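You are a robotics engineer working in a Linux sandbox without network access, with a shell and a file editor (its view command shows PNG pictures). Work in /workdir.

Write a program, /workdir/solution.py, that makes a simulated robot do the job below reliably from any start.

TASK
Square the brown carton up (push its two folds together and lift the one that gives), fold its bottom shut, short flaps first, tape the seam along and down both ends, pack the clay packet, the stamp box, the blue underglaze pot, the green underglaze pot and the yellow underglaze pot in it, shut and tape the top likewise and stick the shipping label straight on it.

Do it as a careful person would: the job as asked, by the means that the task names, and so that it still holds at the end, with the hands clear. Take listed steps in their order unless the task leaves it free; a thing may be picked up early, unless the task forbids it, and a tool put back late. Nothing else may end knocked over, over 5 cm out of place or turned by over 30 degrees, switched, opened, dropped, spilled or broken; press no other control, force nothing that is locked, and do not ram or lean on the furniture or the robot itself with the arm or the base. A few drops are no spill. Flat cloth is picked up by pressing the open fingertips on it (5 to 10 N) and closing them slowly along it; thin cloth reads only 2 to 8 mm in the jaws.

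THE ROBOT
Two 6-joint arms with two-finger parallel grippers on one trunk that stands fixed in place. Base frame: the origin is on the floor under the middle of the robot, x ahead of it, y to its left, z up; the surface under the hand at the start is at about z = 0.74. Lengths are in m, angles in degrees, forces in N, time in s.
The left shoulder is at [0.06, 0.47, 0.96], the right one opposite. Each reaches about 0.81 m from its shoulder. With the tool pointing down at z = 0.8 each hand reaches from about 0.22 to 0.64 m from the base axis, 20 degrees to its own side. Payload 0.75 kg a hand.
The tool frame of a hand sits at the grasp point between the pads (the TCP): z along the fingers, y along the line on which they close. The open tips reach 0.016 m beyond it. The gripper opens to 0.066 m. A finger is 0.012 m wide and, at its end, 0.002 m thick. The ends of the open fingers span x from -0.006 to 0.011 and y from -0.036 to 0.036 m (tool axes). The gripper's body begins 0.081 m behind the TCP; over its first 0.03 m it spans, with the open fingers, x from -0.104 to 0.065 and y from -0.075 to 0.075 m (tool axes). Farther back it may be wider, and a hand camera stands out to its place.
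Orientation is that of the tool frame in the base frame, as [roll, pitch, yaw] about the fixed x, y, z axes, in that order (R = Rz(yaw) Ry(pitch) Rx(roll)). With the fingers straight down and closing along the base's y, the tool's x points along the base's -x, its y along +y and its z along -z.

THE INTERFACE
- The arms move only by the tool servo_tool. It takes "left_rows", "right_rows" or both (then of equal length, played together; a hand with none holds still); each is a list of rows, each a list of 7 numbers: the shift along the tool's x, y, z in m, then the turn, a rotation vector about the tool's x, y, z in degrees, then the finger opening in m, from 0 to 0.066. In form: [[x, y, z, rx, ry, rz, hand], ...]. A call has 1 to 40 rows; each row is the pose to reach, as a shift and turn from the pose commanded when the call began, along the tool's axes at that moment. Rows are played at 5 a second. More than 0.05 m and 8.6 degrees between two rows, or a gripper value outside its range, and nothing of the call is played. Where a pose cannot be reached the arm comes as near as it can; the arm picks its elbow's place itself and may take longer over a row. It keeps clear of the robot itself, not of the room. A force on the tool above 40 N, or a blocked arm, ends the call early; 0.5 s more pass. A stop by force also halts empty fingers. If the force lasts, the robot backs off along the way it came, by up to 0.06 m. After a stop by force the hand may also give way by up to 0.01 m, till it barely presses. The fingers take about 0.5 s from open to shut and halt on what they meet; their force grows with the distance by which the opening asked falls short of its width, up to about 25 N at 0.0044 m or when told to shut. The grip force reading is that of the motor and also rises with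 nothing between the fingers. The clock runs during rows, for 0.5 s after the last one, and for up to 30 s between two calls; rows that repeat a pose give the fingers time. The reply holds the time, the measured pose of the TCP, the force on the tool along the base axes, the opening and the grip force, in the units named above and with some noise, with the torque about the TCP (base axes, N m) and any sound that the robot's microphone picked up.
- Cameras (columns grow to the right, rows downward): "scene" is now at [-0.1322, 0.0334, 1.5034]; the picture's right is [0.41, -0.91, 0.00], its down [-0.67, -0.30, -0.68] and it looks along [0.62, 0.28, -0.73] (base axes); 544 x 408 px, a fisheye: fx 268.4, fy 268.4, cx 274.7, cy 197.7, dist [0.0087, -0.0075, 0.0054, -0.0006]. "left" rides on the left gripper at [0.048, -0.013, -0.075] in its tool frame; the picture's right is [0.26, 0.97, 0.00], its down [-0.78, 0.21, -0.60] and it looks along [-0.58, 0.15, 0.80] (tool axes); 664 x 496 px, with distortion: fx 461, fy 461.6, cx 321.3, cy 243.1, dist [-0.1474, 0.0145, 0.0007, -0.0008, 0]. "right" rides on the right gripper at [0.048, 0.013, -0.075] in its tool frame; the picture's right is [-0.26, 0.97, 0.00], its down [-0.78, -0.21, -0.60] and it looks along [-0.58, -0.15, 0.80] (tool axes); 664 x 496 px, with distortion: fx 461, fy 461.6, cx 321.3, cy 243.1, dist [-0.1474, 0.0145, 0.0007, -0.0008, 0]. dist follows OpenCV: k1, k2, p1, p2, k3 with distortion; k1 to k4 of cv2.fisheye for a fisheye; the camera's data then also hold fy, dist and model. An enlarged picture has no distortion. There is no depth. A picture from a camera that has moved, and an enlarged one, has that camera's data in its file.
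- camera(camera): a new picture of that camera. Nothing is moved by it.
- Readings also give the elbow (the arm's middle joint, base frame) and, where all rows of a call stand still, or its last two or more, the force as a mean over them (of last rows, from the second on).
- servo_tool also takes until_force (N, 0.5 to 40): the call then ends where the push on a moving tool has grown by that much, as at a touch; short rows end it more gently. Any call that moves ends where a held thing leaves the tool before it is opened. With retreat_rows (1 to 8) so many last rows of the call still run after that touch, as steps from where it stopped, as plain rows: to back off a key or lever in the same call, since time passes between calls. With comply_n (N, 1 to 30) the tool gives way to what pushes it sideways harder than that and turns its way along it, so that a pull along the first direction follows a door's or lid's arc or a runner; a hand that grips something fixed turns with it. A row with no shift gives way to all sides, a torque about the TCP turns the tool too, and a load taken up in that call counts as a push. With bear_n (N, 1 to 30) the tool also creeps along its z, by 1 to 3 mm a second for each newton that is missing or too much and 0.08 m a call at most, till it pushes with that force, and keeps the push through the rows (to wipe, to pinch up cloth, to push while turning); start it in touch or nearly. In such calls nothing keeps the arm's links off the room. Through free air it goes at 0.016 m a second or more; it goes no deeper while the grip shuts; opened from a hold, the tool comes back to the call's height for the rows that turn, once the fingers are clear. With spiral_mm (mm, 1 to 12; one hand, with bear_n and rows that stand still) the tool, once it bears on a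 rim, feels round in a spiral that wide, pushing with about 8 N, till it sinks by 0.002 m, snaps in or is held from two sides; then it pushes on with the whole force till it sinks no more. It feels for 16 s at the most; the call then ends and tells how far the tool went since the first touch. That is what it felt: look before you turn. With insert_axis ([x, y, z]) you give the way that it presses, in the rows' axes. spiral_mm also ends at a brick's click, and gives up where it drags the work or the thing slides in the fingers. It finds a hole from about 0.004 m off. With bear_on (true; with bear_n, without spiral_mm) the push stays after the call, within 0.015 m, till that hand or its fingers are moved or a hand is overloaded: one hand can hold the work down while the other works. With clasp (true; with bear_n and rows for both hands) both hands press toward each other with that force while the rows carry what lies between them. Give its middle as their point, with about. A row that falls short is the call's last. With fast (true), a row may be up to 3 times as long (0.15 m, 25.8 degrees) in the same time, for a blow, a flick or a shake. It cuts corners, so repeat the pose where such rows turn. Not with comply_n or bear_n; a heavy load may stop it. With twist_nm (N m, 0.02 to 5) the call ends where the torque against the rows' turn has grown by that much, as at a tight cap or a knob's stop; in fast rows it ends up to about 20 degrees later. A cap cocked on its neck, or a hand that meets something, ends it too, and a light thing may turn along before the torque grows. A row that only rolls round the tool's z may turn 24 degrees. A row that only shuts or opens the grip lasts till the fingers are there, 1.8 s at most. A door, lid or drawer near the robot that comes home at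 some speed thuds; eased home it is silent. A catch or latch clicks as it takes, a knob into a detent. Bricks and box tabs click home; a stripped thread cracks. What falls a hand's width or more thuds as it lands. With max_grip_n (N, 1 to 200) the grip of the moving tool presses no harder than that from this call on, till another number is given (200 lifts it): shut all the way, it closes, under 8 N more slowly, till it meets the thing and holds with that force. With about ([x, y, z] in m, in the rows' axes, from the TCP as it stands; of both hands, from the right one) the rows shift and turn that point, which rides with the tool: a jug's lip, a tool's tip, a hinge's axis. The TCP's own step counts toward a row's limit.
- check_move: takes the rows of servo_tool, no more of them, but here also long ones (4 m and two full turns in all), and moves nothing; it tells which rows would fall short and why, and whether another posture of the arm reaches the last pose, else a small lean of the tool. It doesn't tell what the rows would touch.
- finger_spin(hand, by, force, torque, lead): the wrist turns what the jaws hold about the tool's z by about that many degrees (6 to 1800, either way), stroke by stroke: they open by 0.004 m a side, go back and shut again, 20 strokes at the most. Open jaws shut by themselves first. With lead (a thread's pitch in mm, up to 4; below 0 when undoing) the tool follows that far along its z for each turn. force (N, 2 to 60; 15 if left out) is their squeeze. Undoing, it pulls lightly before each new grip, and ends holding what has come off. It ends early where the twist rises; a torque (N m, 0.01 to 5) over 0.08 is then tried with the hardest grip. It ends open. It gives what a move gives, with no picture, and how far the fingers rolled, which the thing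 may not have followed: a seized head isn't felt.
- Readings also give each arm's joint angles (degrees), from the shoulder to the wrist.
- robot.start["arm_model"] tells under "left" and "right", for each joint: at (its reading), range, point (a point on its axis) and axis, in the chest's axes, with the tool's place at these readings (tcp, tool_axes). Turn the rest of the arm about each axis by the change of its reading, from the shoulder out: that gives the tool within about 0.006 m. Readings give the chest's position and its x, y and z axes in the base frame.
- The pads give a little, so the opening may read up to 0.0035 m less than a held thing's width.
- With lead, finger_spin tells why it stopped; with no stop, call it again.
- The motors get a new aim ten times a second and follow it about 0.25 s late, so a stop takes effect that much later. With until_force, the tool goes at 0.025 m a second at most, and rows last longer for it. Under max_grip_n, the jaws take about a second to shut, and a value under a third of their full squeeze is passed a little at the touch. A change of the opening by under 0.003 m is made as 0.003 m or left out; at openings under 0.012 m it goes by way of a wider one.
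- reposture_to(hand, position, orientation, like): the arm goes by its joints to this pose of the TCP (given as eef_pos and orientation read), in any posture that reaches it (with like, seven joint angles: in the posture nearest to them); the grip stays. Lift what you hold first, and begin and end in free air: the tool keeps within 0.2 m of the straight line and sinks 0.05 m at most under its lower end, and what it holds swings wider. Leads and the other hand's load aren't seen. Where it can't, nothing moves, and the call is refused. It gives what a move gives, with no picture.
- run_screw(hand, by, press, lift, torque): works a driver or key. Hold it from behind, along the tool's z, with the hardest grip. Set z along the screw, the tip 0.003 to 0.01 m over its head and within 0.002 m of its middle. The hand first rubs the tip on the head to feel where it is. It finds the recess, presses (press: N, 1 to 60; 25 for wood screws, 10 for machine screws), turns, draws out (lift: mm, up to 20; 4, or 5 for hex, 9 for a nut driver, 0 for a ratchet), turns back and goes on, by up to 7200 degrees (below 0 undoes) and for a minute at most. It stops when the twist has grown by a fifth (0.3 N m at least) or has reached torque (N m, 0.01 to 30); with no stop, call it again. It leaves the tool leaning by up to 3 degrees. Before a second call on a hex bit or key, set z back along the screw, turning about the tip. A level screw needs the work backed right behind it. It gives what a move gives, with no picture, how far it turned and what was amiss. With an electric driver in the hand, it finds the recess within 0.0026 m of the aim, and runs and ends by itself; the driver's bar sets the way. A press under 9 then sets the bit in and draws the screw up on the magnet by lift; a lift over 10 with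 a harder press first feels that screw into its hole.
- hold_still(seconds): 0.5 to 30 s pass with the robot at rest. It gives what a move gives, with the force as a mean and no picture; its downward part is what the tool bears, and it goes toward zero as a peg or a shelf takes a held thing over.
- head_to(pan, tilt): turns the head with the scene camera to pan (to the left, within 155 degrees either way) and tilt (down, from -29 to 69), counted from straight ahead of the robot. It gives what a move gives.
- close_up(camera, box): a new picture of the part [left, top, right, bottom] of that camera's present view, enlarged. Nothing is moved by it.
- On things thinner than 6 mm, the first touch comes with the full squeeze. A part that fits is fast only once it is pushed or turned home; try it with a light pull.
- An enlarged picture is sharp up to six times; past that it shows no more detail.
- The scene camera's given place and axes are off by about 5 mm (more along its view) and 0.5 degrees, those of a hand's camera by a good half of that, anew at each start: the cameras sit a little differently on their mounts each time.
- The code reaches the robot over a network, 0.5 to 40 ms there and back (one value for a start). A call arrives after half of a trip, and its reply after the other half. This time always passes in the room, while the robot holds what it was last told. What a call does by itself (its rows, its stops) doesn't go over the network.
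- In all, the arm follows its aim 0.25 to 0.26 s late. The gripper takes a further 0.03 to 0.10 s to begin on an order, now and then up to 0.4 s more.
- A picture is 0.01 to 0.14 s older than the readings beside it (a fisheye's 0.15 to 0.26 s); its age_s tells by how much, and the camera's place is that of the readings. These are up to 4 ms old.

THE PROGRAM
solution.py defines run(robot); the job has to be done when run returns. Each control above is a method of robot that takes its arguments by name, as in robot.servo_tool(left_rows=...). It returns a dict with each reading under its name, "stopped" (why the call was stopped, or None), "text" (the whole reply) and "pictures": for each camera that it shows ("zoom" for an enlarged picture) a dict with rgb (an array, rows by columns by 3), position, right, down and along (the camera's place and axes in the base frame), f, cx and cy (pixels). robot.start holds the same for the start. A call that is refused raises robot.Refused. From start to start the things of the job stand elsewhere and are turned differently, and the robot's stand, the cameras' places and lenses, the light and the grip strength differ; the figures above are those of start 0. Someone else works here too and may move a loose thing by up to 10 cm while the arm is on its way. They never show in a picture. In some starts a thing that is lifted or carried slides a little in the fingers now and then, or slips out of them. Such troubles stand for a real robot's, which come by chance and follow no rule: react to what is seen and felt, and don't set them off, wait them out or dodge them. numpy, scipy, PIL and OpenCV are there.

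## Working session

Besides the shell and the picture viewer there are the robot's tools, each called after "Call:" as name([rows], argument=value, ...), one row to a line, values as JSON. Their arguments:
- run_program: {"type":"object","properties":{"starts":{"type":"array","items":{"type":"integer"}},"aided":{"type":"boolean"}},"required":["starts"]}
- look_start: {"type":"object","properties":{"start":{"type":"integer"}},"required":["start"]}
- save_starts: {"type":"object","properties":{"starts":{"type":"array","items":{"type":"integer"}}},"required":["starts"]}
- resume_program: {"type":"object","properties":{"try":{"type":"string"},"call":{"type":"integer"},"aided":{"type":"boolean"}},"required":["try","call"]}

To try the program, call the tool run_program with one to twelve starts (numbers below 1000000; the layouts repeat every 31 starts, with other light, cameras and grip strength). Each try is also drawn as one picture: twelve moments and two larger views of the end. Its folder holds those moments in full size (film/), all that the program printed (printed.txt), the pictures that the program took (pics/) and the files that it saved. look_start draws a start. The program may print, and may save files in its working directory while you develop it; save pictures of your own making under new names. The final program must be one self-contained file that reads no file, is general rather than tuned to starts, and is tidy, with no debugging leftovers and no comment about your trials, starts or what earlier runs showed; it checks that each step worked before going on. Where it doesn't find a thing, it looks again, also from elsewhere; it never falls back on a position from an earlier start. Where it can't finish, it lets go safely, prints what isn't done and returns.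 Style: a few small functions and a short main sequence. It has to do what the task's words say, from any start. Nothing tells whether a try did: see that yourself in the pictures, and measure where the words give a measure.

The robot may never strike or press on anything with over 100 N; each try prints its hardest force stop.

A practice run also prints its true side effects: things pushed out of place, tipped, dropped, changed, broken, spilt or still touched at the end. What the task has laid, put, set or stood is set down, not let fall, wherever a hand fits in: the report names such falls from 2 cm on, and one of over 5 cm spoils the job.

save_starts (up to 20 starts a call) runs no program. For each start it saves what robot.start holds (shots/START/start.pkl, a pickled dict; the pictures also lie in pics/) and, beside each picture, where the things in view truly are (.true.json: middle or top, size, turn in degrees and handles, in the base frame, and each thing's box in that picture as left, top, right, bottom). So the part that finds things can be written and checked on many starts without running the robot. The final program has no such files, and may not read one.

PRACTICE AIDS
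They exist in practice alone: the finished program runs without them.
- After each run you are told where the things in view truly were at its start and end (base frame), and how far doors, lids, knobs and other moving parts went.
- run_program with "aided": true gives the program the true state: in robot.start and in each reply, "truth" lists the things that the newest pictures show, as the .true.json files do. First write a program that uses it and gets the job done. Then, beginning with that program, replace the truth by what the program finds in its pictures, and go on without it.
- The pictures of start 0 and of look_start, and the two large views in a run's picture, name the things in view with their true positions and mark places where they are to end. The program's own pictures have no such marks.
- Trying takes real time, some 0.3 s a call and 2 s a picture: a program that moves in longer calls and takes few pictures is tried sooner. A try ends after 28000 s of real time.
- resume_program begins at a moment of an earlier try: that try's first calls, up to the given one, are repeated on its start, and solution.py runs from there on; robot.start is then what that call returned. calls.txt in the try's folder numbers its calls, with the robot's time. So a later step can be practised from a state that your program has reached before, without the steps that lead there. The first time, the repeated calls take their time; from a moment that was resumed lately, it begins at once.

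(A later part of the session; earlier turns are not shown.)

```bash
cd /workdir && sed -n 225,345p dev/p1_sight.py
```

```text
    """Its sides at the height of its axis, and the rims of its ends."""
    ends = [Z * (TABLE + 0.021) + Y * y for y in (-0.023, 0.023)]
    rim = [(X * cos(a) + Z * sin(a)) * 0.021 for a in range(0, 361, 30)]
    shape = joined(*(line(ends[0] + rim[k], ends[1] + rim[k], 8) for k in (0, 6)),
                   *(line(end + a, end + b, 1, unit(a + b), Y * np.sign(end[1])) for end in ends for a, b in zip(rim, rim[1:])))
    return Kind(0.042, 0.046, 0.042, 0.03, 0.8, colour, shape._replace(body=np.array([end * (1, 0.88, 1) + point for end in ends for point in rim[1:6]])))


GOODS = {'stamp box': [packet(0.05, 0.075, 0.032, 0.6, 'orange')], 'clay packet': [packet(0.052, 0.085, 0.038, 3, 'pale')],
         **{colour + ' pot': [standing_pot(colour), lying_pot(colour)] for colour in ('yellow', 'blue', 'green')}}


def from_above(picture, colour, xs, ys):
    """The mask of a colour on a grid of the table's level."""
    return sampled(picture, coloured(picture, colour).astype(np.float32), np.stack(np.broadcast_arrays(xs[:, None], ys, TABLE), axis=-1)) > 0.5


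def find_table(picture):
    """The near edge and the left edge of the work table."""
    xs, ys = np.arange(0.2, 0.7, 0.004), np.arange(-0.5, 0.6, 0.004)
    green = from_above(picture, 'table', xs, ys)
    near = xs[np.argmax(green[:, ys < 0.22].mean(axis=1) > 0.2)]
    return near, ys[green[(xs > near) & (xs < near + 0.3)].mean(axis=0) > 0.3].max(initial=0)


def best_fit(picture, shape, colour, guesses, span, turn, least=0.45):
    place = fit(picture, shape, colour, guesses[:5], span, turn) if guesses else None
    return place if place and place.score > least else None


def find_flat(picture, near, left):
    xs, ys = np.arange(near, near + 0.42, 0.005), np.arange(-0.65, left, 0.005)
    i, j = np.nonzero(from_above(picture, 'card', xs, ys))
    guesses = [Place(vec(np.median(xs[i]), np.median(ys[j]), TABLE), -70)] if len(i) > 1000 else []
    return best_fit(picture, FLAT, 'card', guesses, 0.06, 90)


def find_label(picture):
    guesses = [g for g in blobs(picture, 'white', LABEL_LEVEL, 0.002, 0.012) if 0.4 < g.p[0] < 0.8 and -0.15 < g.p[1] < 0.4]
    return best_fit(picture, LABEL, 'white', guesses, 0.03, 50, 0.55)


def paper(picture):
    """The picture with the label all white, print and all, and the rest dark."""
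    pale = hue_mask(picture, (0, 360), (0, 0.2), (0.5, 2)) & ~hue_mask(picture, (80, 175), (0.09, 1))
    mask = (pale | coloured(picture, 'red')).astype(np.uint8)
    size = int(0.012 * picture['f'])
    mask = cv2.morphologyEx(mask, cv2.MORPH_CLOSE, cv2.getStructuringElement(cv2.MORPH_ELLIPSE, (size, size)))
    return dict(picture, rgb=np.dstack([mask * 200 + 50] * 3))


def find_held_label(picture, corner, yaw):
    """The near right corner of the label that hangs from the left hand."""
    at, droop = Z * corner[2], sloped(X, 36)
    shape = joined(line(at, at + Y * 0.03, 12), line(at, at + droop * 0.025, 6))
    body = np.array([at + droop * a + Y * b for a, b in product((0.003, 0.012), (0.003, 0.012, 0.024))])
    return best_fit(paper(picture), shape._replace(body=body), 'white', [Place(corner, yaw)], 0.024, 20, 0.62)


def find_gun(picture):
    guesses = [g for g in blobs(picture, 'red', 0.796, 0.0015) if g.p[1] < -0.25]
    place = best_fit(picture, GUN, 'red', guesses, 0.015, 70)
    return place and place._replace(p=level(place.p - rot(Z, place.yaw) @ HUB, TABLE + 0.029))


def is_round(kind):
    return kind.width == kind.length


def fit_good(picture, kinds, guesses, span, expected=None):
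    """The one of these kinds that fits best; the expected one is turned much as the guess says."""
    found = []
    for kind in kinds:
        turn = 0 if is_round(kind) else 10 if kind is expected else 90
        place = best_fit(picture, kind.shape, kind.colour, guesses, span, turn, 0.55 if is_round(kind) and kind is not expected else 0.4)
        found += [Good(*place, kind)] if place else []
    return max(found, key=lambda good: good.score, default=None)


def find_good(picture, kinds, allowed):
    """Where one of the goods is, among the points that are allowed."""
    orange, colour = kinds[0].colour == 'orange', kinds[0].colour.replace('pale', 'white')
    guesses = [g for g in blobs(picture, colour, TABLE + 0.03, 0.0002 if orange else 0.0003, 0.008) if allowed(g.p)]
    return fit_good(picture, kinds, guesses, 0.05 if orange else 0.02)


def carton_faces(foot, t, s, up, height, flaps):
    """A corner and two sides of each wall and each upper flap, for many cartons at once."""
    corners = [foot + t * i * (LENGTH + BOARD) / 2 + s * j * (WIDTH + BOARD) / 2 for i, j in ((1, 1), (-1, 1), (-1, -1), (1, -1), (1, 1))]
    faces = []
    for k, (a, b) in enumerate(zip(corners, corners[1:])):
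        rise, angle = up * (height - 0.004 * (k % 2)), flaps[:, k:k + 1]
        inward = np.cross(b - a, up) / norm((b - a)[0])
        hinge = a + rise + (up * np.maximum(sin(angle), 0) + inward * np.maximum(-sin(angle), 0) / 2) * BOARD
        faces += [(a, b - a, rise), (hinge, b - a, FLAP * (up * cos(angle) + inward * sin(angle)))]
    return np.array([np.broadcast_arrays(*face) for face in faces], np.float32).transpose(2, 0, 1, 3)


def standing(z, numbers):
    """The numbers are x, y, the seam's heading, the skew and the four flaps' angles."""
    box = box_at(numbers[:, :2] @ [X, Y] + Z * TABLE, numbers[:, 2:3], numbers[:, 3:4])
    return carton_faces(*box[:3], Z, z - TABLE, numbers[:, 4:])


def lying(numbers):
    """The numbers are those of a Tube."""
    yaw, angle = numbers[:, 2:3], numbers[:, 3:4]
    s, up = heading(yaw) * cos(angle) + Z * sin(angle), heading(yaw - 90)
    foot = numbers[:, :2] @ [X, Y] + Z * (TABLE + 0.006) + s * WIDTH / 2 - up * 0.131
    return carton_faces(foot, heading(yaw), s, up, BOTTOM_UP - TABLE, 0 * numbers)


def in_view(picture, faces, points):
    sides = np.concatenate([faces[:, :, 1:], np.cross(faces[:, :, 1:2], faces[:, :, 2:])], axis=2)
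    eye, seen = ((p - faces[:, :, :1]) @ np.linalg.inv(sides) for p in (np.float32(picture['position']), points[:, None]))
    share = eye[..., 2:] / (eye[..., 2:] - seen[..., 2:] + 1e-9)
    across, along, _ = np.moveaxis(abs(eye + (seen - eye) * share - 0.5), -1, 0)
    return ~np.any((share[..., 0] < 0.992) & (across < 0.51) & (along < 0.51), axis=1)


def edge_fit(picture, image, faces, gap):
```

```bash
cd /workdir && sed -n 1,224p dev/p1_sight.py
```

```text
# ---------------------------------------------------------------- fitting shapes to pictures

# Points on a thing's edges, the edges' directions, the two faces that meet there, and points on its faces.
Shape = namedtuple('Shape', 'points tangents faces body')
# Where a thing stands, how it is turned, and how well its shape fits there (0 to 1).
Place = namedtuple('Place', 'p yaw score', defaults=(1,))


def line(a, b, count, face=Z, other=None):
    points = a + (b - a) * (np.arange(count)[:, None] + 0.5) / count
    return Shape(points, np.tile(unit(b - a), (count, 1)), np.tile([face, face if other is None else other], (count, 1, 1)), np.zeros((0, 3)))


def joined(*shapes):
    return Shape(*map(np.concatenate, zip(*shapes)))


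def outline(corners, count):
    """A level polygon, seen from above."""
    shape = joined(*(line(a, b, count) for a, b in zip(corners, np.roll(corners, -1, axis=0))))
    middle = np.mean(corners, axis=0)
    return shape._replace(body=np.concatenate([middle + (shape.points[::2] - middle) * k for k in (0.5, 0.85)]))


def oblong(length, width, z, centre=ZERO):
    return np.array([centre + (length * i / 2, width * j / 2, z) for i, j in ((1, 1), (-1, 1), (-1, -1), (1, -1))])


def disc(radius, centre):
    return outline(np.array([centre + heading(a) * radius for a in range(0, 360, 12)]), 1)


def walls(length, width, height, count):
    """The feet and the upright edges of a box on the table."""
    feet, out = oblong(length, width, TABLE), (Y, -X, -Y, X)
    shape = joined(*(line(feet[i], feet[(i + 1) % 4], count, out[i]) for i in range(4)),
                   *(line(feet[i], feet[i] + Z * height, count, out[i], out[i - 1]) for i in range(4)))
    return shape._replace(body=shape.points[:4 * count] * (0.8, 0.8, 1) + Z * height * 0.4)


def cuboid(length, width, height, count=6):
    return joined(outline(oblong(length, width, TABLE + height), count), walls(length, width, height, count // 2))


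def hue_mask(picture, hues, saturations, values=(0.15, 2)):
    h, s, v = cv2.split(cv2.cvtColor(smooth(picture), cv2.COLOR_RGB2HSV))
    in_hue = abs(wrap(h - np.mean(hues))) <= np.ptp(hues) / 2
    return in_hue & (s >= saturations[0]) & (s <= saturations[1]) & (v > values[0]) & (v < values[1])


def smooth(picture):
    return cv2.GaussianBlur(picture['rgb'].astype(np.float32) / 255, (0, 0), 0.8)


def coloured(picture, colour):
    """The mask of one of the COLOURS. The green of the pot is told from the table's by how much purer it is."""
    mask = np.any([hue_mask(picture, *shade) for shade in COLOURS[colour]], axis=0)
    if colour == 'green':
        purity = np.log(smooth(picture)[..., 1] + 0.05) - np.log(smooth(picture)[..., 0] + 0.05)
        table = coloured(picture, 'table')
        mask &= purity > 0.13 + (np.median(purity[table]) if table.mean() > 0.18 else 0.1)
    return mask


# The shades of each colour as ranges of hue, saturation and value. Glare bleaches yellow, and the light tints white.
COLOURS = {'table': [((58, 175), (0.07, 0.45))],
           'card': [((26, 44), (0.33, 0.75))],
           'taped card': [((15, 46), (0.3, 1), (0.03, 2))],
           'red': [((-12, 13), (0.5, 1))],
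           'orange': [((16, 38), (0.55, 1), (0.3, 2))],
           'yellow': [((38, 72), (0.52, 1), (0.6, 2)), ((44, 72), (0.33, 1), (0.35, 2)), ((54, 72), (0.14, 1), (0.9, 2))],
           'green': [((105, 170), (0.22, 1))],
           'blue': [((205, 250), (0.3, 1), (0.25, 2))],
           'pale': [((0, 360), (0, 0.22), (0.6, 2))],
           'white': [((0, 360), (0, 0.09), (0.58, 2)), ((-60, 60), (0, 0.12), (0.58, 2)), ((180, 300), (0, 0.2), (0.58, 2))]}


def sampled(picture, image, points):
    """The image's values at these points of space; zero outside it."""
    pixels = project(picture, points).astype(np.float32).reshape(-1, points.shape[-2], 2)
    parts = [cv2.remap(image, part, None, cv2.INTER_LINEAR) for part in np.array_split(pixels, len(pixels) // 30000 + 1)]
    return np.concatenate(parts).reshape(points.shape[:-1] + image.shape[2:])


def placed(vectors, yaws):
    c, s = (f(yaws).reshape((-1,) + (1,) * (vectors.ndim - 1)) for f in (cos, sin))
    x, y, z = np.moveaxis(vectors, -1, 0)
    return np.stack([c * x - s * y, s * x + c * y, z + 0 * c], axis=-1)


def contrast(picture, image, points, tangents, gap):
    """How much the two sides of each edge differ (0 to 1); what is hidden or out of view counts as undecided."""
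    across = np.cross(tangents, points - picture['position'])
    across *= gap / np.linalg.norm(across, axis=-1, keepdims=True)
    a, b = (sampled(picture, image, points + side) for side in (across, -across))
    step = np.linalg.norm(a - b, axis=-1)
    return np.where(np.minimum(a[..., 0], b[..., 0]) <= 0, 0.35, step / (step + 12))


def features(picture, colour, hide_robot=True):
    """Lightness (below zero on the robot), two axes of colour and the mask of the colour looked for."""
    mask = cv2.GaussianBlur(coloured(picture, colour).astype(np.float32), (0, 0), 0.8)
    lab = cv2.cvtColor(smooth(picture), cv2.COLOR_RGB2Lab)
    dark = (lab[..., 0] < 36) & (np.linalg.norm(lab[..., 1:], axis=-1) < 4.5) & hide_robot & (colour != 'white')
    robot = cv2.morphologyEx(dark.astype(np.uint8), cv2.MORPH_OPEN, np.ones((4, 4)))
    if picture['position'][2] > 1.4:
        plate = outline(PLATE * (0.5, 1, 1) + X * PLATE[0, 0] / 2, 12).points
        cv2.fillPoly(robot, [project(picture, plate).astype(np.int32)], 1)
    lab[cv2.dilate(robot, np.ones((5, 5))) > 0, 0] = -1000
    return np.dstack([lab * np.float32([0.6, 1, 1]), mask * 15])


def rate(picture, image, shape, poses, gap):
    shift = (poses * (1, 1, 0))[:, None]
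    points, tangents, faces, body = (placed(part, poses[:, 2]) for part in shape)
    seen = np.einsum('knfi,kni->knf', faces, picture['position'] - points - shift).max(axis=-1) > 0
    edges = np.sum(contrast(picture, image, points + shift, tangents, gap) * seen, axis=1) / seen.sum(axis=1)
    return 0.75 * edges + 0.25 * sampled(picture, image, body + shift)[..., 3].mean(axis=1) / 15


def fit(picture, shape, colour, guesses, span, turn):
    """The Place at which the shape fits best, within span and turn of one of the guesses."""
    image, radius = features(picture, colour), np.linalg.norm(shape.points[:, :2], axis=1).max()
    gap = np.clip(radius / 12, 0.003, 0.008)
    step = vec(gap, gap, np.degrees(gap / radius) * (turn > 0)) * 1.3

    def around(poses, counts):
        grid = np.stack(np.meshgrid(*(np.arange(-n, n + 1) for n in counts)), axis=-1).reshape(-1, 3)
        return (poses[:, None] + grid * step).reshape(-1, 3)

    poses = around(np.array([(*g.p[:2], g.yaw) for g in guesses]), np.round(vec(span, span, turn) / np.maximum(step, 1e-9)))
    pixel = norm(guesses[0].p - picture['position']) / picture['f']
    for keep in (30, 12, 5, 2, 1):
        scores = np.concatenate([rate(picture, image, shape, part, max(gap, 1.2 * pixel)) for part in np.array_split(poses, len(poses) // 1500 + 1)])
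        best = poses[np.argsort(-scores)[:keep]]
        step, gap = step / 2, max(gap / 2, 0.001)
        poses = np.unique(around(best, (1, 1, int(turn > 0))).round(6), axis=0)
    return Place(level(best[0], TABLE), best[0, 2], scores.max())


def blobs(picture, colour, z, least, most=1):
    """Places on the level z of the patches of that colour and size (m2), the largest first."""
    _, _, stats, middles = cv2.connectedComponentsWithStats(coloured(picture, colour).astype(np.uint8))
    points = on_level(picture, middles, z)
    areas = stats[:, cv2.CC_STAT_AREA] * np.sum((points - picture['position']) ** 2, axis=1) / picture['f'] ** 2
    return [Place(points[i], 0) for i in np.argsort(-areas) if i and least < areas[i] < most]


# ---------------------------------------------------------------- the head's camera

# The robot's own base plate, on which the camera's place and colour cast are checked.
PLATE = oblong(0.4184, 1.2008, 0.8364, vec(-0.03, 0, 0))


def calibration(picture):
    """The shift, the turn and the colour gains that make the plate in the picture look as it is."""
    points, tangents, _, _ = joined(*(line(PLATE[i], PLATE[(i + 1) % 4], n) for i, n in enumerate((25, 40, 25, 60))))
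    image = cv2.cvtColor(smooth(picture), cv2.COLOR_RGB2Lab)
    out, offsets, arms = np.cross(tangents, Z), np.linspace(-0.025, 0.025, 101), points - picture['position']
    profiles = np.mean([sampled(picture, image, (points + tangents * along)[:, None] + out[:, None] * offsets[:, None])
                        for along in np.linspace(-0.012, 0.012, 9)], axis=0)
    profiles = cv2.GaussianBlur(profiles, (9, 1), 2)
    steps = np.linalg.norm(profiles[:, 4:] - profiles[:, :-4], axis=-1)
    peaks = (steps[:, 1:-1] > 1.3) & (steps[:, 1:-1] >= steps[:, 2:]) & (steps[:, 1:-1] >= steps[:, :-2])
    misses = offsets[3:-3][peaks.argmax(axis=1)]
    normals = np.cross(tangents, arms)
    normals /= np.sum(normals * out, axis=1, keepdims=True)
    rows = np.hstack([normals * 0.005, np.cross(arms, normals) * np.radians(0.5)])
    good = (profiles[..., 0].min(axis=1) > 0) & peaks.any(axis=1)
    error = least_squares(lambda e: np.r_[(rows @ e + misses)[good] / 0.001, e * 0.7], np.zeros(6), loss='cauchy').x
    grey = np.median(sampled(picture, smooth(picture), outline(oblong(0.14, 0.5, 0.833, X * 0.1), 12).body[None])[0], axis=0)
    return error[:3] * 0.005, turned(error[3:] * 0.5), np.float32(grey.mean() / grey)


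def balanced(picture, gains):
    glare = np.clip((picture['rgb'].astype(np.float32) - 215) / 40, 0, 1)
    return dict(picture, rgb=np.minimum(picture['rgb'] * (gains + (np.maximum(gains, 1) - gains) * glare), 255))


def corrected(picture, shift, turn, gains):
    return repositioned(balanced(picture, gains), picture['position'] + shift, turn)


# ---------------------------------------------------------------- finding the things

LENGTH, WIDTH, HEIGHT, FLAP, BOARD = 0.22, 0.15, 0.104, 0.075, 0.0035
BOTTOM_UP, TOP_UP = TABLE + 0.187, TABLE + 0.111

# The lying carton: the middle of its lowest wall, the way from its left fold to its right one, and how far it is open.
Tube = namedtuple('Tube', 'p yaw angle')
# The upright carton: the middle of its upper rim, the way of its long walls (to the left) and of its short ones.
# The flaps' angles count inward from upright: the far one, the right one, the near one and the left one.
Box = namedtuple('Box', 'top t s flaps', defaults=(np.zeros(4),))


def box_at(top, degrees, skew=0):
    return Box(top, heading(degrees), heading(degrees - 90 + skew))


FLAT = outline(oblong(0.376, 0.259, TABLE + 0.009), 14)
LABEL_LEVEL = TABLE + 0.075
LABEL = outline(oblong(0.114, 0.076, LABEL_LEVEL), 10)
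# The gun's axes: x from where its handle is gripped to its nose, z up as it lies on its side.
HANDLE, HUB, ROLLER = vec(-0.047, 0, 0), vec(0.077, 0.026, 0), vec(0.183, -0.033, 0)
GUN = joined(disc(0.054, Z * 0.793)._replace(body=np.zeros((0, 3))), disc(0.0375, Z * 0.796), outline(oblong(0.13, 0.021, 0.784, HANDLE - HUB), 10))
HELD_GUN = joined(*(disc(radius, centre + Z * z)._replace(body=np.zeros((0, 3))) for radius, centre, z in ((0.054, HUB, 0.024), (0.012, ROLLER, 0.025))),
                  disc(0.0375, HUB + Z * 0.027), line(ROLLER + vec(0.012, 0, -0.024), ROLLER + vec(0.012, 0, 0.024), 12))

# The width is what the jaws take, at the height grasp.
Kind = namedtuple('Kind', 'width length height grasp weight colour shape')
Good = namedtuple('Good', 'p yaw score kind')


def packet(width, length, height, weight, colour):
    return Kind(width, length, height, 0.031, weight, colour, cuboid(width, length, height))


def standing_pot(colour):
    return Kind(0.042, 0.042, 0.046, 0.038, 0.8, colour, disc(0.021, Z * (TABLE + 0.046)))


def lying_pot(colour):
```

```bash
cd /workdir && cat dev/p4_tape.py && sed -n 490,583p dev/p1_sight.py && cat dev/p7_main.py
```

```text
# ---------------------------------------------------------------- the tape gun

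NOSE, GUN_MIDDLE = vec(0.195, 0, -0.029), vec(0.058, 0.01, 0)
PIVOT = 36
# By how much the roller gives way for each newton, as the handle twists in the jaws.
GIVE = 0.0023
ROLLER_RADIUS = 0.012
GUN_GRIP = Way(vec(0, 0, -0.002), frame(sloped(X, 90 - PIVOT), x=X))


def with_gun(point, place, axes, grip=0, push=None, held=GUN_GRIP):
    """The waypoint that brings that point of the gun to place."""
    return Way(place + axes @ (held.p - point), axes @ held.R, grip, push)


def on_its_nose(grip_point, yaw, tilt, grip=0, push=None):
    """The gun tipped up from where it lies. Up to PIVOT it turns between the fingers of the upright hand."""
    way = with_gun(NOSE, grip_point + rot(Z, yaw) @ NOSE, rot(Z, yaw) @ rot(Y, tilt), grip, push)
    return way._replace(R=rot(Z, yaw) @ rot(Y, max(tilt, PIVOT)) @ GUN_GRIP.R)


def tipping_place(arm, gun):
    """Where, drawn back and turned as little as can be, the wrist can tip the gun up."""
    for change, back in sorted(product(range(-20, 21), np.arange(0, 0.17, 0.02)), key=lambda pair: abs(pair[0]) + 150 * pair[1]):
        place = Place(gun.p - heading(gun.yaw) * back, gun.yaw + change)
        ways = [on_its_nose(gun.p, place.yaw, 0), on_its_nose(*place[:2], 0), on_its_nose(*place[:2], PIVOT), raised(place)]
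        joints = [arm.solve(*way[:2]) for way in ways]
        if all(q is not None and q[2] > 32 and q[4] > 0 and abs(q[5]) < 170 and abs(q[5] - joints[0][5]) < 90 for q in joints):
            return place
    raise Failure('the tape gun is out of reach')


def raised(place):
    way = on_its_nose(*place[:2], 50)
    return way._replace(p=way.p + Z * 0.08 - heading(place.yaw) * 0.03, push=ZERO)


def gun_aloft(box):
    return with_gun(GUN_GRIP.p, vec(0.4, -0.4, 1.14), rot(Z, azimuth(box.t) + 90) @ rot(Y, 55))


def try_gun(bot, gun, place):
    """Take the handle lightly, tip the gun up on its nose, grip it hard and lift it."""
    right, way = bot.right, on_its_nose(gun.p, place.yaw, 0, 0.056)
    bot.swing({right: right.touch(way.p + Z * 0.12, way.R, 0.056)})
    bot.fly({right: way._replace(p=way.p + Z * 0.055)})
    if not (bot.gets_through({right: way}, 0.05, until_force=20) and bot.gets_through({right: [Way(grip=0)] * 7}, max_grip_n=12) and 0.018 < right.width < 0.031):
        return False
    bot.move({right: [on_its_nose(*place[:2], tilt, 0, Z * 2.5) for tilt in (1, 12, 24, PIVOT)]}, 0.06)
    bot.move({right: [Way()] * 4}, max_grip_n=200)
    right.hold(4.5, *(GUN_GRIP.R.T @ (point - GUN_GRIP.p) for point in (GUN_MIDDLE, ROLLER)))
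    with suppress(Dropped):
        bot.fly({right: raised(place)}, 0.1)
    return right.width > 0.015


def take_gun(bot, bench):
    right = bot.right
    for _ in range(5):
        gun = bench.gun
        place = tipping_place(right, gun)
        log('   gun', mm(gun.p), round(gun.yaw), mm(place.p - gun.p), round(place.yaw - gun.yaw))
        if try_gun(bot, gun, place):
            bot.move({bot.left: Way()})  # a stop of one arm also takes the other's push away
            return bot.swing({right: gun_aloft(bench.box)})
        let_go(bot, right, 0.056, TABLE + 0.16)
        bot.rest(right)
        bench.see_gun()
    raise Failure('the tape gun cannot be picked up')


def stand_gun_on_nose(bot, place):
    """A gun that has swung down between the fingers meets the table early; it is tipped back and brought again."""
    right = bot.right
    for _ in range(3):
        bot.swing({right: raised(place)})
        if bot.gets_through({right: on_its_nose(*place[:2], PIVOT, 0, -Z * 2)}, 0.06, until_force=18):
            return
        height = right.p[2] - TABLE
        arc = [(heading(place.yaw) * sin(a) + Z * (1 - cos(a))) * height * 0.8 for a in (15, 30, 45, 55)]
        bot.move({right: [Way(right.p - back, right.R, 0, -Z * 3) for back in arc]}, 0.06)
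        bot.move({right: Way(right.goal.p + Z * 0.06, push=ZERO)})


def put_gun_back(bot, bench, home):
    right, place = bot.right, tipping_place(bot.right, home)
    bot.fly({right: gun_aloft(bench.box)})
    stand_gun_on_nose(bot, place)
    right.hold(0, ZERO, ZERO)
    bot.move({right: [on_its_nose(*place[:2], tilt, 0, -Z * 2) for tilt in (PIVOT, PIVOT, PIVOT, 24, 12, 0, 0)]
              + [on_its_nose(home.p, place.yaw, 0, 0, ZERO)]}, 0.06, max_grip_n=12)
    bot.move({right: [Way(grip=0.05)] * 3}, max_grip_n=200)
    bot.fly({right: right.touch(right.goal.p + Z * 0.12, right.goal.R)})
    bot.rest(right)
    bench.see_gun()
    log('   back', mm(bench.gun.p - home.p), round(bench.gun.yaw - home.yaw))


class Roller:
    """Steers the gun's roller in the carton's axes: along the seam, across it and up."""

    def __init__(self, bot, box):
        self.bot, self.arm, self.top = bot, bot.right, box.top
        self.axes = np.column_stack([box.t, box.s, Z])
        self.held, self.aim, self.aside = GUN_GRIP, ZERO, 0.0
        self.miss = Z * (box.top[2] - BOTTOM_UP) * 0.045  # the arm sags the more, the lower it reaches
        self.swivel(-7)

    def way(self, along, up, pitch, ahead=0, down=0):
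        """The handle is raised by pitch. Where the arm's reach needs it, the gun leans or is less pitched."""
        t, s, _ = self.axes.T
        self.aim, push = self.top + self.axes @ (along, self.aside, up), t * ahead - Z * down
        for ease in np.linspace(0, 1, 60):
            angle = np.interp(ease, (0.2, 1), (pitch, 80))
            lean = np.interp(pitch, (30, 45, 60, 110), (12, 9, 3, 0)) + min(6, 30 * ease)
            axes = frame(-s, x=-t * cos(angle) - Z * sin(angle)) @ rot(Y, lean)
            soft = axes @ unit(np.cross(Z, ROLLER))
            way = with_gun(ROLLER, self.aim - self.axes @ self.miss + soft * (soft @ push) * GIVE, axes, 0, push, self.held)
            if norm(way.p - way.R @ Z * HAND - self.arm.shoulder) < 0.592:
                break
        return way

    def go(self, *poses, speed=0.045):
        """What is heard on the way: tape that comes off the roll rips, and snaps where it parts."""
        self.bot.heard = []
        for pose in poses:
            if not self.bot.gets_through({self.arm: [self.way(*pose)]}, speed):
                raise Astray('the tape gun is stuck')
            rep(self.bot, Box(self.top, *self.axes.T[:2]), mm(pose[:2]) + ' ' + ii(pose[2:]))
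        return self.bot.heard

    def hangs(self, held):
        self.held, self.arm.lever = held, held.R.T @ (ROLLER - held.p)

    def swivel(self, degrees):
        """Take the gun to have turned between the fingers."""
        self.hangs(self.held._replace(R=rot(Y, degrees) @ self.held.R))

    def gun_axes(self):
        return self.arm.R @ self.held.R.T

    def hangs_well(self):
        """Bring the gun over the far edge, and measure how it hangs from the hand."""
        arm = self.arm
        self.bot.fly({arm: self.way(-0.11, 0.05, 110)}, 0.1)
        axes = self.gun_axes()
        origin = arm.p - axes @ self.held.p
        seen = find_held_gun(self.bot.zoom(origin + axes @ X * 0.11, 0.135), origin, axes, self.held.p)
        if seen:
            origin, axes = seen
            self.hangs(Way(axes.T @ (arm.p - origin), axes.T @ arm.R))
            log(self.bot.n, 'seen', mm((origin + axes @ ROLLER - self.top) @ self.axes), 'held', mm(self.held.p - GUN_GRIP.p), ii(rotvec(GUN_GRIP.R @ self.held.R.T)))
        return bool(seen)

    def seen_off(self, finder, up=0.0):
        """How far the roller is seen to be from its aim; zero where it is hidden."""
        shift = finder(self.bot.zoom(self.aim, 0.13), self.aim + Z * up, self.gun_axes())
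        log(self.bot.n, 'seen', shift is not None and mm((self.aim + shift - self.top) @ self.axes), 'miss', mm(self.miss))
        return ZERO if shift is None else shift @ self.axes

    def sunk(self):
        """How much lower than expected the roller has found the carton."""
        arm = self.arm
        return (arm.goal.p - arm.p + (arm.goal.R - arm.R) @ arm.lever)[2]

    def land(self):
        """Hop over the far edge and bear on the top; higher and farther in, if the roller goes down beside it."""
        sounds = []
        for along, hop in ((-0.094, 0.03), (-0.086, 0.039), (-0.078, 0.048)):
            sounds += self.go((-0.12, hop + 0.008, 116), (along, hop, 108))
            ahead, across, _ = self.seen_off(roller_shift, -0.009)
            self.swivel(-0.9 * np.degrees(across / ROLLER[0]))
            sounds += self.go(*[(along + np.clip(-ahead - 0.008, 0, 0.014), *pose) for pose in ((hop - 0.002, 107), (ROLLER_RADIUS, 103, 1, 9))])
            log('   sunk', round(self.sunk(), 4))
            if self.sunk() < 0.009:
                return sounds
        raise Astray('the roller misses the top')

    def follow(self, along, pitch, share=0.0):
        """Roll on along the top. The height felt, the way off the seam and that share of the lag are made up for."""
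        sounds = self.go((along, ROLLER_RADIUS, pitch, 1, 9))
        off = self.seen_off(roller_shift) + Z * self.sunk()
        if off[2] > 0.015 or off[0] < -0.035:
            raise Astray('the roller has caught')
        self.miss = self.miss + off * (share, 0, 0.7)
        self.swivel(-0.7 * np.degrees(off[1] / ROLLER[0]))
        return sounds


def roll_up_far_end(roller):
    roller.bot.fly({roller.arm: roller.way(-0.11, 0.05, 110)}, 0.05)
    roller.go((-0.155, 0.04, 115), (-0.15, -0.042, 134), speed=0.1)
    roller.go((-0.126, -0.042, 134), (-0.125, -0.032, 134, 9))
    return roller.go((-0.125, 0.008, 130, 8))


def roll_along_seam(roller, left):
    """The left hand lets go of the flaps once the tape holds them, and then presses the carton to the table."""
    bot, top, (t, s, _) = roller.bot, roller.top, roller.axes.T
    slant, spot = frame(sloped(rot(Z, -54) @ -t, 48), x=-Z), top - t * 0.03 + s * 0.03
    sounds = roller.go((-0.125, 0.014, 124, 1)) + roller.land()
    sounds += roller.follow(-0.075, 99) + roller.follow(-0.05, 93) + roller.follow(-0.015, 84)
    away = [Way(left.goal.p + Z * 0.03 + t * 0.02), Way(left.goal.p + Z * 0.05 + t * 0.06 + s * 0.12)]
    bot.fly({left: [Way(push=ZERO), *away, left.touch(top + s * 0.16 + Z * 0.05, slant, 0)]})
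    roller.aside = 0.003
    sounds += roller.follow(0.02, 76, 0.5) + roller.follow(0.055, 68, 0.9)
    sounds += roller.go((0.1, ROLLER_RADIUS, 61, 1, 8), (0.104, 0.014, 60, 0, 1), (0.11, 0.024, 50), (0.112, 0.022, 30))
    roller.miss = roller.miss + np.clip(roller.seen_off(hub_shift), (-0.03, 0, 0), (0.005, 0, 0))
    roller.aside = 0.009
    bot.fly({left: left.touch(spot + Z * 0.04, slant)})
    bot.move({left: [left.touch(spot + Z * 0.003, slant, 0, -Z * 7), Way(push=t * 2.5 - Z * 11)]}, 0.04)
    return sounds


def roll_down_near_end(roller):
    """What is heard till the roller has run down the wall. The blade then parts the tape."""
    sounds = roller.go((0.109, 0.02, 29), (0.109, ROLLER_RADIUS, 28, 0, 4), (0.124, ROLLER_RADIUS, 26, 0, 4),
                       (0.132, -0.017, 17), (0.128, -0.02, 14), (0.126, -0.022, 14, -6), (0.126, -0.038, 19, -6))
    roller.go((0.126, -0.053, 23, -6), (0.126, -0.05, 45, -6), (0.126, -0.05, 60, -4))
    roller.go((0.17, -0.04, 60), (0.17, 0.07, 75), speed=0.1)
    return sounds


def roll_tape(roller):
    """One strip from end to end. True if it was heard to come off the roll from the start, and in one piece."""
    bot, (left, right) = roller.bot, roller.bot.arms
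    try:
        start = roll_up_far_end(roller)
        if 'rip' not in start:
            raise Astray('the tape has not taken hold')
        whole = 'snap' not in start + roll_along_seam(roller, left) + roll_down_near_end(roller)
    except Astray:
        log('   again', sys.exc_info()[1])
        drawn = right.p - roller.gun_axes() @ X * 0.04
        bot.move({right: [Way(right.p, right.R, 0, ZERO), Way(drawn), right.touch(drawn + Z * 0.08, right.R)]}, 0.06)
        whole = False
    drawn = left.goal.p - left.goal.R @ Z * 0.025
    bot.fly({left: [Way(push=ZERO), Way(drawn), Way(grip=0.05), Way(drawn + Z * 0.07 + Y * 0.12)]}, 0.1)
    log('   strip', whole)
    return whole


def tape(bot, bench):
    """One stroke of the gun over the flaps that the left hand holds shut. True if it went well."""
    box = bench.box._replace(top=bench.box.top + Z * BOARD)
    if norm(bench.gun.p - bench.see_gun().p) > 0.025:
        bench.gun_home = bench.gun
    for _ in range(3):
        try:
            take_gun(bot, bench)
            roller = Roller(bot, box)
            if roller.hangs_well():
                return roll_tape(roller)
        except Dropped:
            let_go(bot, bot.right, OPEN, BOTTOM_UP + 0.15)
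            raise Blocked('the tape gun slips out of the hand') from None
        finally:
            if bot.right.weight:
                put_gun_back(bot, bench, bench.gun_home)
    raise Failure('the tape gun does not stay in the hand')


def is_taped(bot, box):
    """Whether the long flaps lie shut under tape that runs down both ends. The hand's camera looks at the far one."""
    if min(box.flaps[::2]) < 78 or not tape_shows(bot.zoom(box.top, 0.16), box):
        return False
    right, axes = bot.right, frame(sloped(box.t, 80), x=-box.t)
    bot.swing({right: right.touch(box.top - box.t * 0.21 + Z * 0.03, axes, OPEN, ZERO)})
    return far_tape_shows(bot.picture(right), box)


def seal(bot, bench):
    """Shut the long flaps and tape them, till a whole strip holds them."""
    for strips in range(1, 5):
        slide_to(bot, bench, bench.station(bench.box.top[2]))
        shut_long_flaps(bot, bench)
        whole, box = tape(bot, bench), bench.see_box(90, 90)
        if (whole or strips > 2) and is_taped(bot, box):
            return
    raise Failure('the tape does not hold')
# A thing on the table that hands and carton are to stay clear of; its length lies along yaw.
Block = namedtuple('Block', 'p yaw length width height')


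def clearance(points, blocks):
    """The least distance of the points from the blocks; below zero inside."""
    least = 1
    for block in blocks:
        local = (np.reshape(points, (-1, 3)) - level(block.p, TABLE)) @ rot(Z, block.yaw)
        q = abs(local) - (block.length / 2, block.width / 2, block.height)
        least = min(least, np.min(np.linalg.norm(np.maximum(q, 0), axis=1) + np.minimum(q.max(axis=1), 0)))
    return least


class Bench:
    """What has been seen of the table and the things on it."""

    def __init__(self, bot):
        self.bot, self.goods, self.tube, self.box = bot, {}, None, None
        bot.rest(*bot.arms)
        bot.look()
        self.near, self.left = find_table(bot.scene)
        self.see_label()
        self.gun_home = self.see_gun()
        self.see_flat()

    def see_label(self):
        self.label = self.bot.find('label', find_label, vec(self.near + 0.33, self.left - 0.18, LABEL_LEVEL), 0.22, [self.bot.left])
        return self.label

    def see_gun(self):
        self.gun = self.bot.find('tape gun', find_gun, vec(self.near + 0.23, self.left - 0.84, TABLE), 0.3, [self.bot.right])
        return self.gun

    def see_flat(self):
        self.flat = self.bot.find('carton', lambda picture: find_flat(picture, self.near, self.left),
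                                  vec(self.near + 0.19, self.left - 0.5, TABLE), 0.38, self.bot.arms)
        return self.flat

    def see_tube(self, spread):
        self.bot.rest(*self.bot.arms)
        self.tube = self.bot.find('carton', lambda picture: find_tube(picture, self.tube, spread), self.tube.p + heading(self.tube.yaw) * 0.05, 0.28)
        return self.tube

    def see_box(self, long, short, free=None):
        """Look at the upright carton, whose flaps should stand at these angles; the free arms (else both) make way."""
        self.bot.rest(*(self.bot.arms if free is None else free))
        far, near = np.broadcast_to(long, 2)
        guess = self.box._replace(flaps=(far, short, near, short))
        self.box = self.bot.find('carton', lambda picture: find_box(picture, guess), guess.top - Z * 0.05, 0.24)
        return self.box

    def see_carton(self):
        if self.box:
            self.see_box(self.box.flaps[::2], self.box.flaps[1::2].mean())
        elif self.tube:
            self.see_tube(vec(0.02, 0.02, 8, 30))

    def station(self, z):
        """Where the carton is shut and taped."""
        return box_at(vec(max(0.39, self.near + 0.09), -0.09, z), 138)

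    def packing_place(self):
        x = max(0.36, self.near + 0.08)
        return box_at(vec(x, 0.06 + (x - 0.36) / 2, TOP_UP), 90)

    def seek(self, picture, name):
        last = self.goods.get(name)

        def allowed(p):
            on_table = 0.2 < p[0] < self.near + 0.43 and -0.35 < p[1] < self.left
            return ((on_table or (last and norm((p - last.p)[:2]) < 0.14))
                    and clearance(level(p, TABLE), self.blocks(name)[1:]) > 0.005
                    and norm(p - level(self.feeder().p, p[2])) > 0.055)
        return find_good(picture, GOODS[name] if last else GOODS[name][:1], allowed)

    def see_goods(self):
        picture = self.bot.zoom(vec(self.near + 0.2, self.left - 0.22, TABLE), 0.34)
        for name in GOODS:
            self.goods[name] = self.seek(picture, name) or self.see_good(name)

    def see_good(self, name, free=()):
        last = self.goods.get(name)
        point, radius = (last.p, 0.2) if last else (vec(self.near + 0.2, self.left - 0.3, TABLE), 0.4)
        self.goods[name] = self.bot.find(name, lambda picture: self.seek(picture, name), point, radius, free)
        return self.goods[name]

    def feeder(self):
        return Block(self.label.p + heading(self.label.yaw) * 0.014, self.label.yaw, 0.145, 0.12, 0.078)

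    def blocks(self, but=None):
        """The feeder, the part of the next table that is in use, and the goods."""
        in_use = [Block(vec(self.near + x + 0.3, self.left + y + 0.3, 0), 0, 0.6, 0.6, height) for x, y, height in ((0.13, 0.245, 0.1), (0.195, 0.16, 0.08))]
        return [self.feeder(), *in_use] + [Block(good.p, good.yaw, *good.kind[:3]) for name, good in self.goods.items() if name != but]


# ---------------------------------------------------------------- the job

STEPS = (('check the arms by their cameras', true_up),
         ('make room on the table', clear_the_table),
         ('square the carton up', open_carton),
         ('stand it bottom up', stand_up),
         ('spread the long bottom flaps', spread_bottom),
         ('fold the short bottom flaps', shut_short_flaps),
         ('shut and tape the bottom', seal),
         ('turn the carton over', turn_over),
         ('bend the top flaps out', flare),
         ('pack the goods', pack_all),
         ('raise the top flaps', bring_back),
         ('fold the short top flaps', shut_short_flaps),
         ('shut and tape the top', seal),
         ('stick the label on', stick_label))


def persist(bot, bench, step):
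    """Do a step. Where an arm meets something or a thing is lost from sight, back off, look and begin anew."""
    for _ in range(2):
        with suppress(Blocked, Unseen):
            return step(bot, bench)
        log('BLOCKED', bot.n)
        bot.back_off(*bot.arms)
        bench.see_carton()
    return step(bot, bench)


def run(robot):
    bot, to_do = Robot(robot), list(STEPS)
    try:
        bench = Bench(bot)
        for _, step in STEPS:
            persist(bot, bench, step)
            del to_do[0]
    except Exception as trouble:
        print(f'Stopped: {trouble}. Not done: {"; ".join(name for name, _ in to_do)}.')
        with suppress(Failure, robot.Refused):
            bot.back_off(*bot.arms)
```

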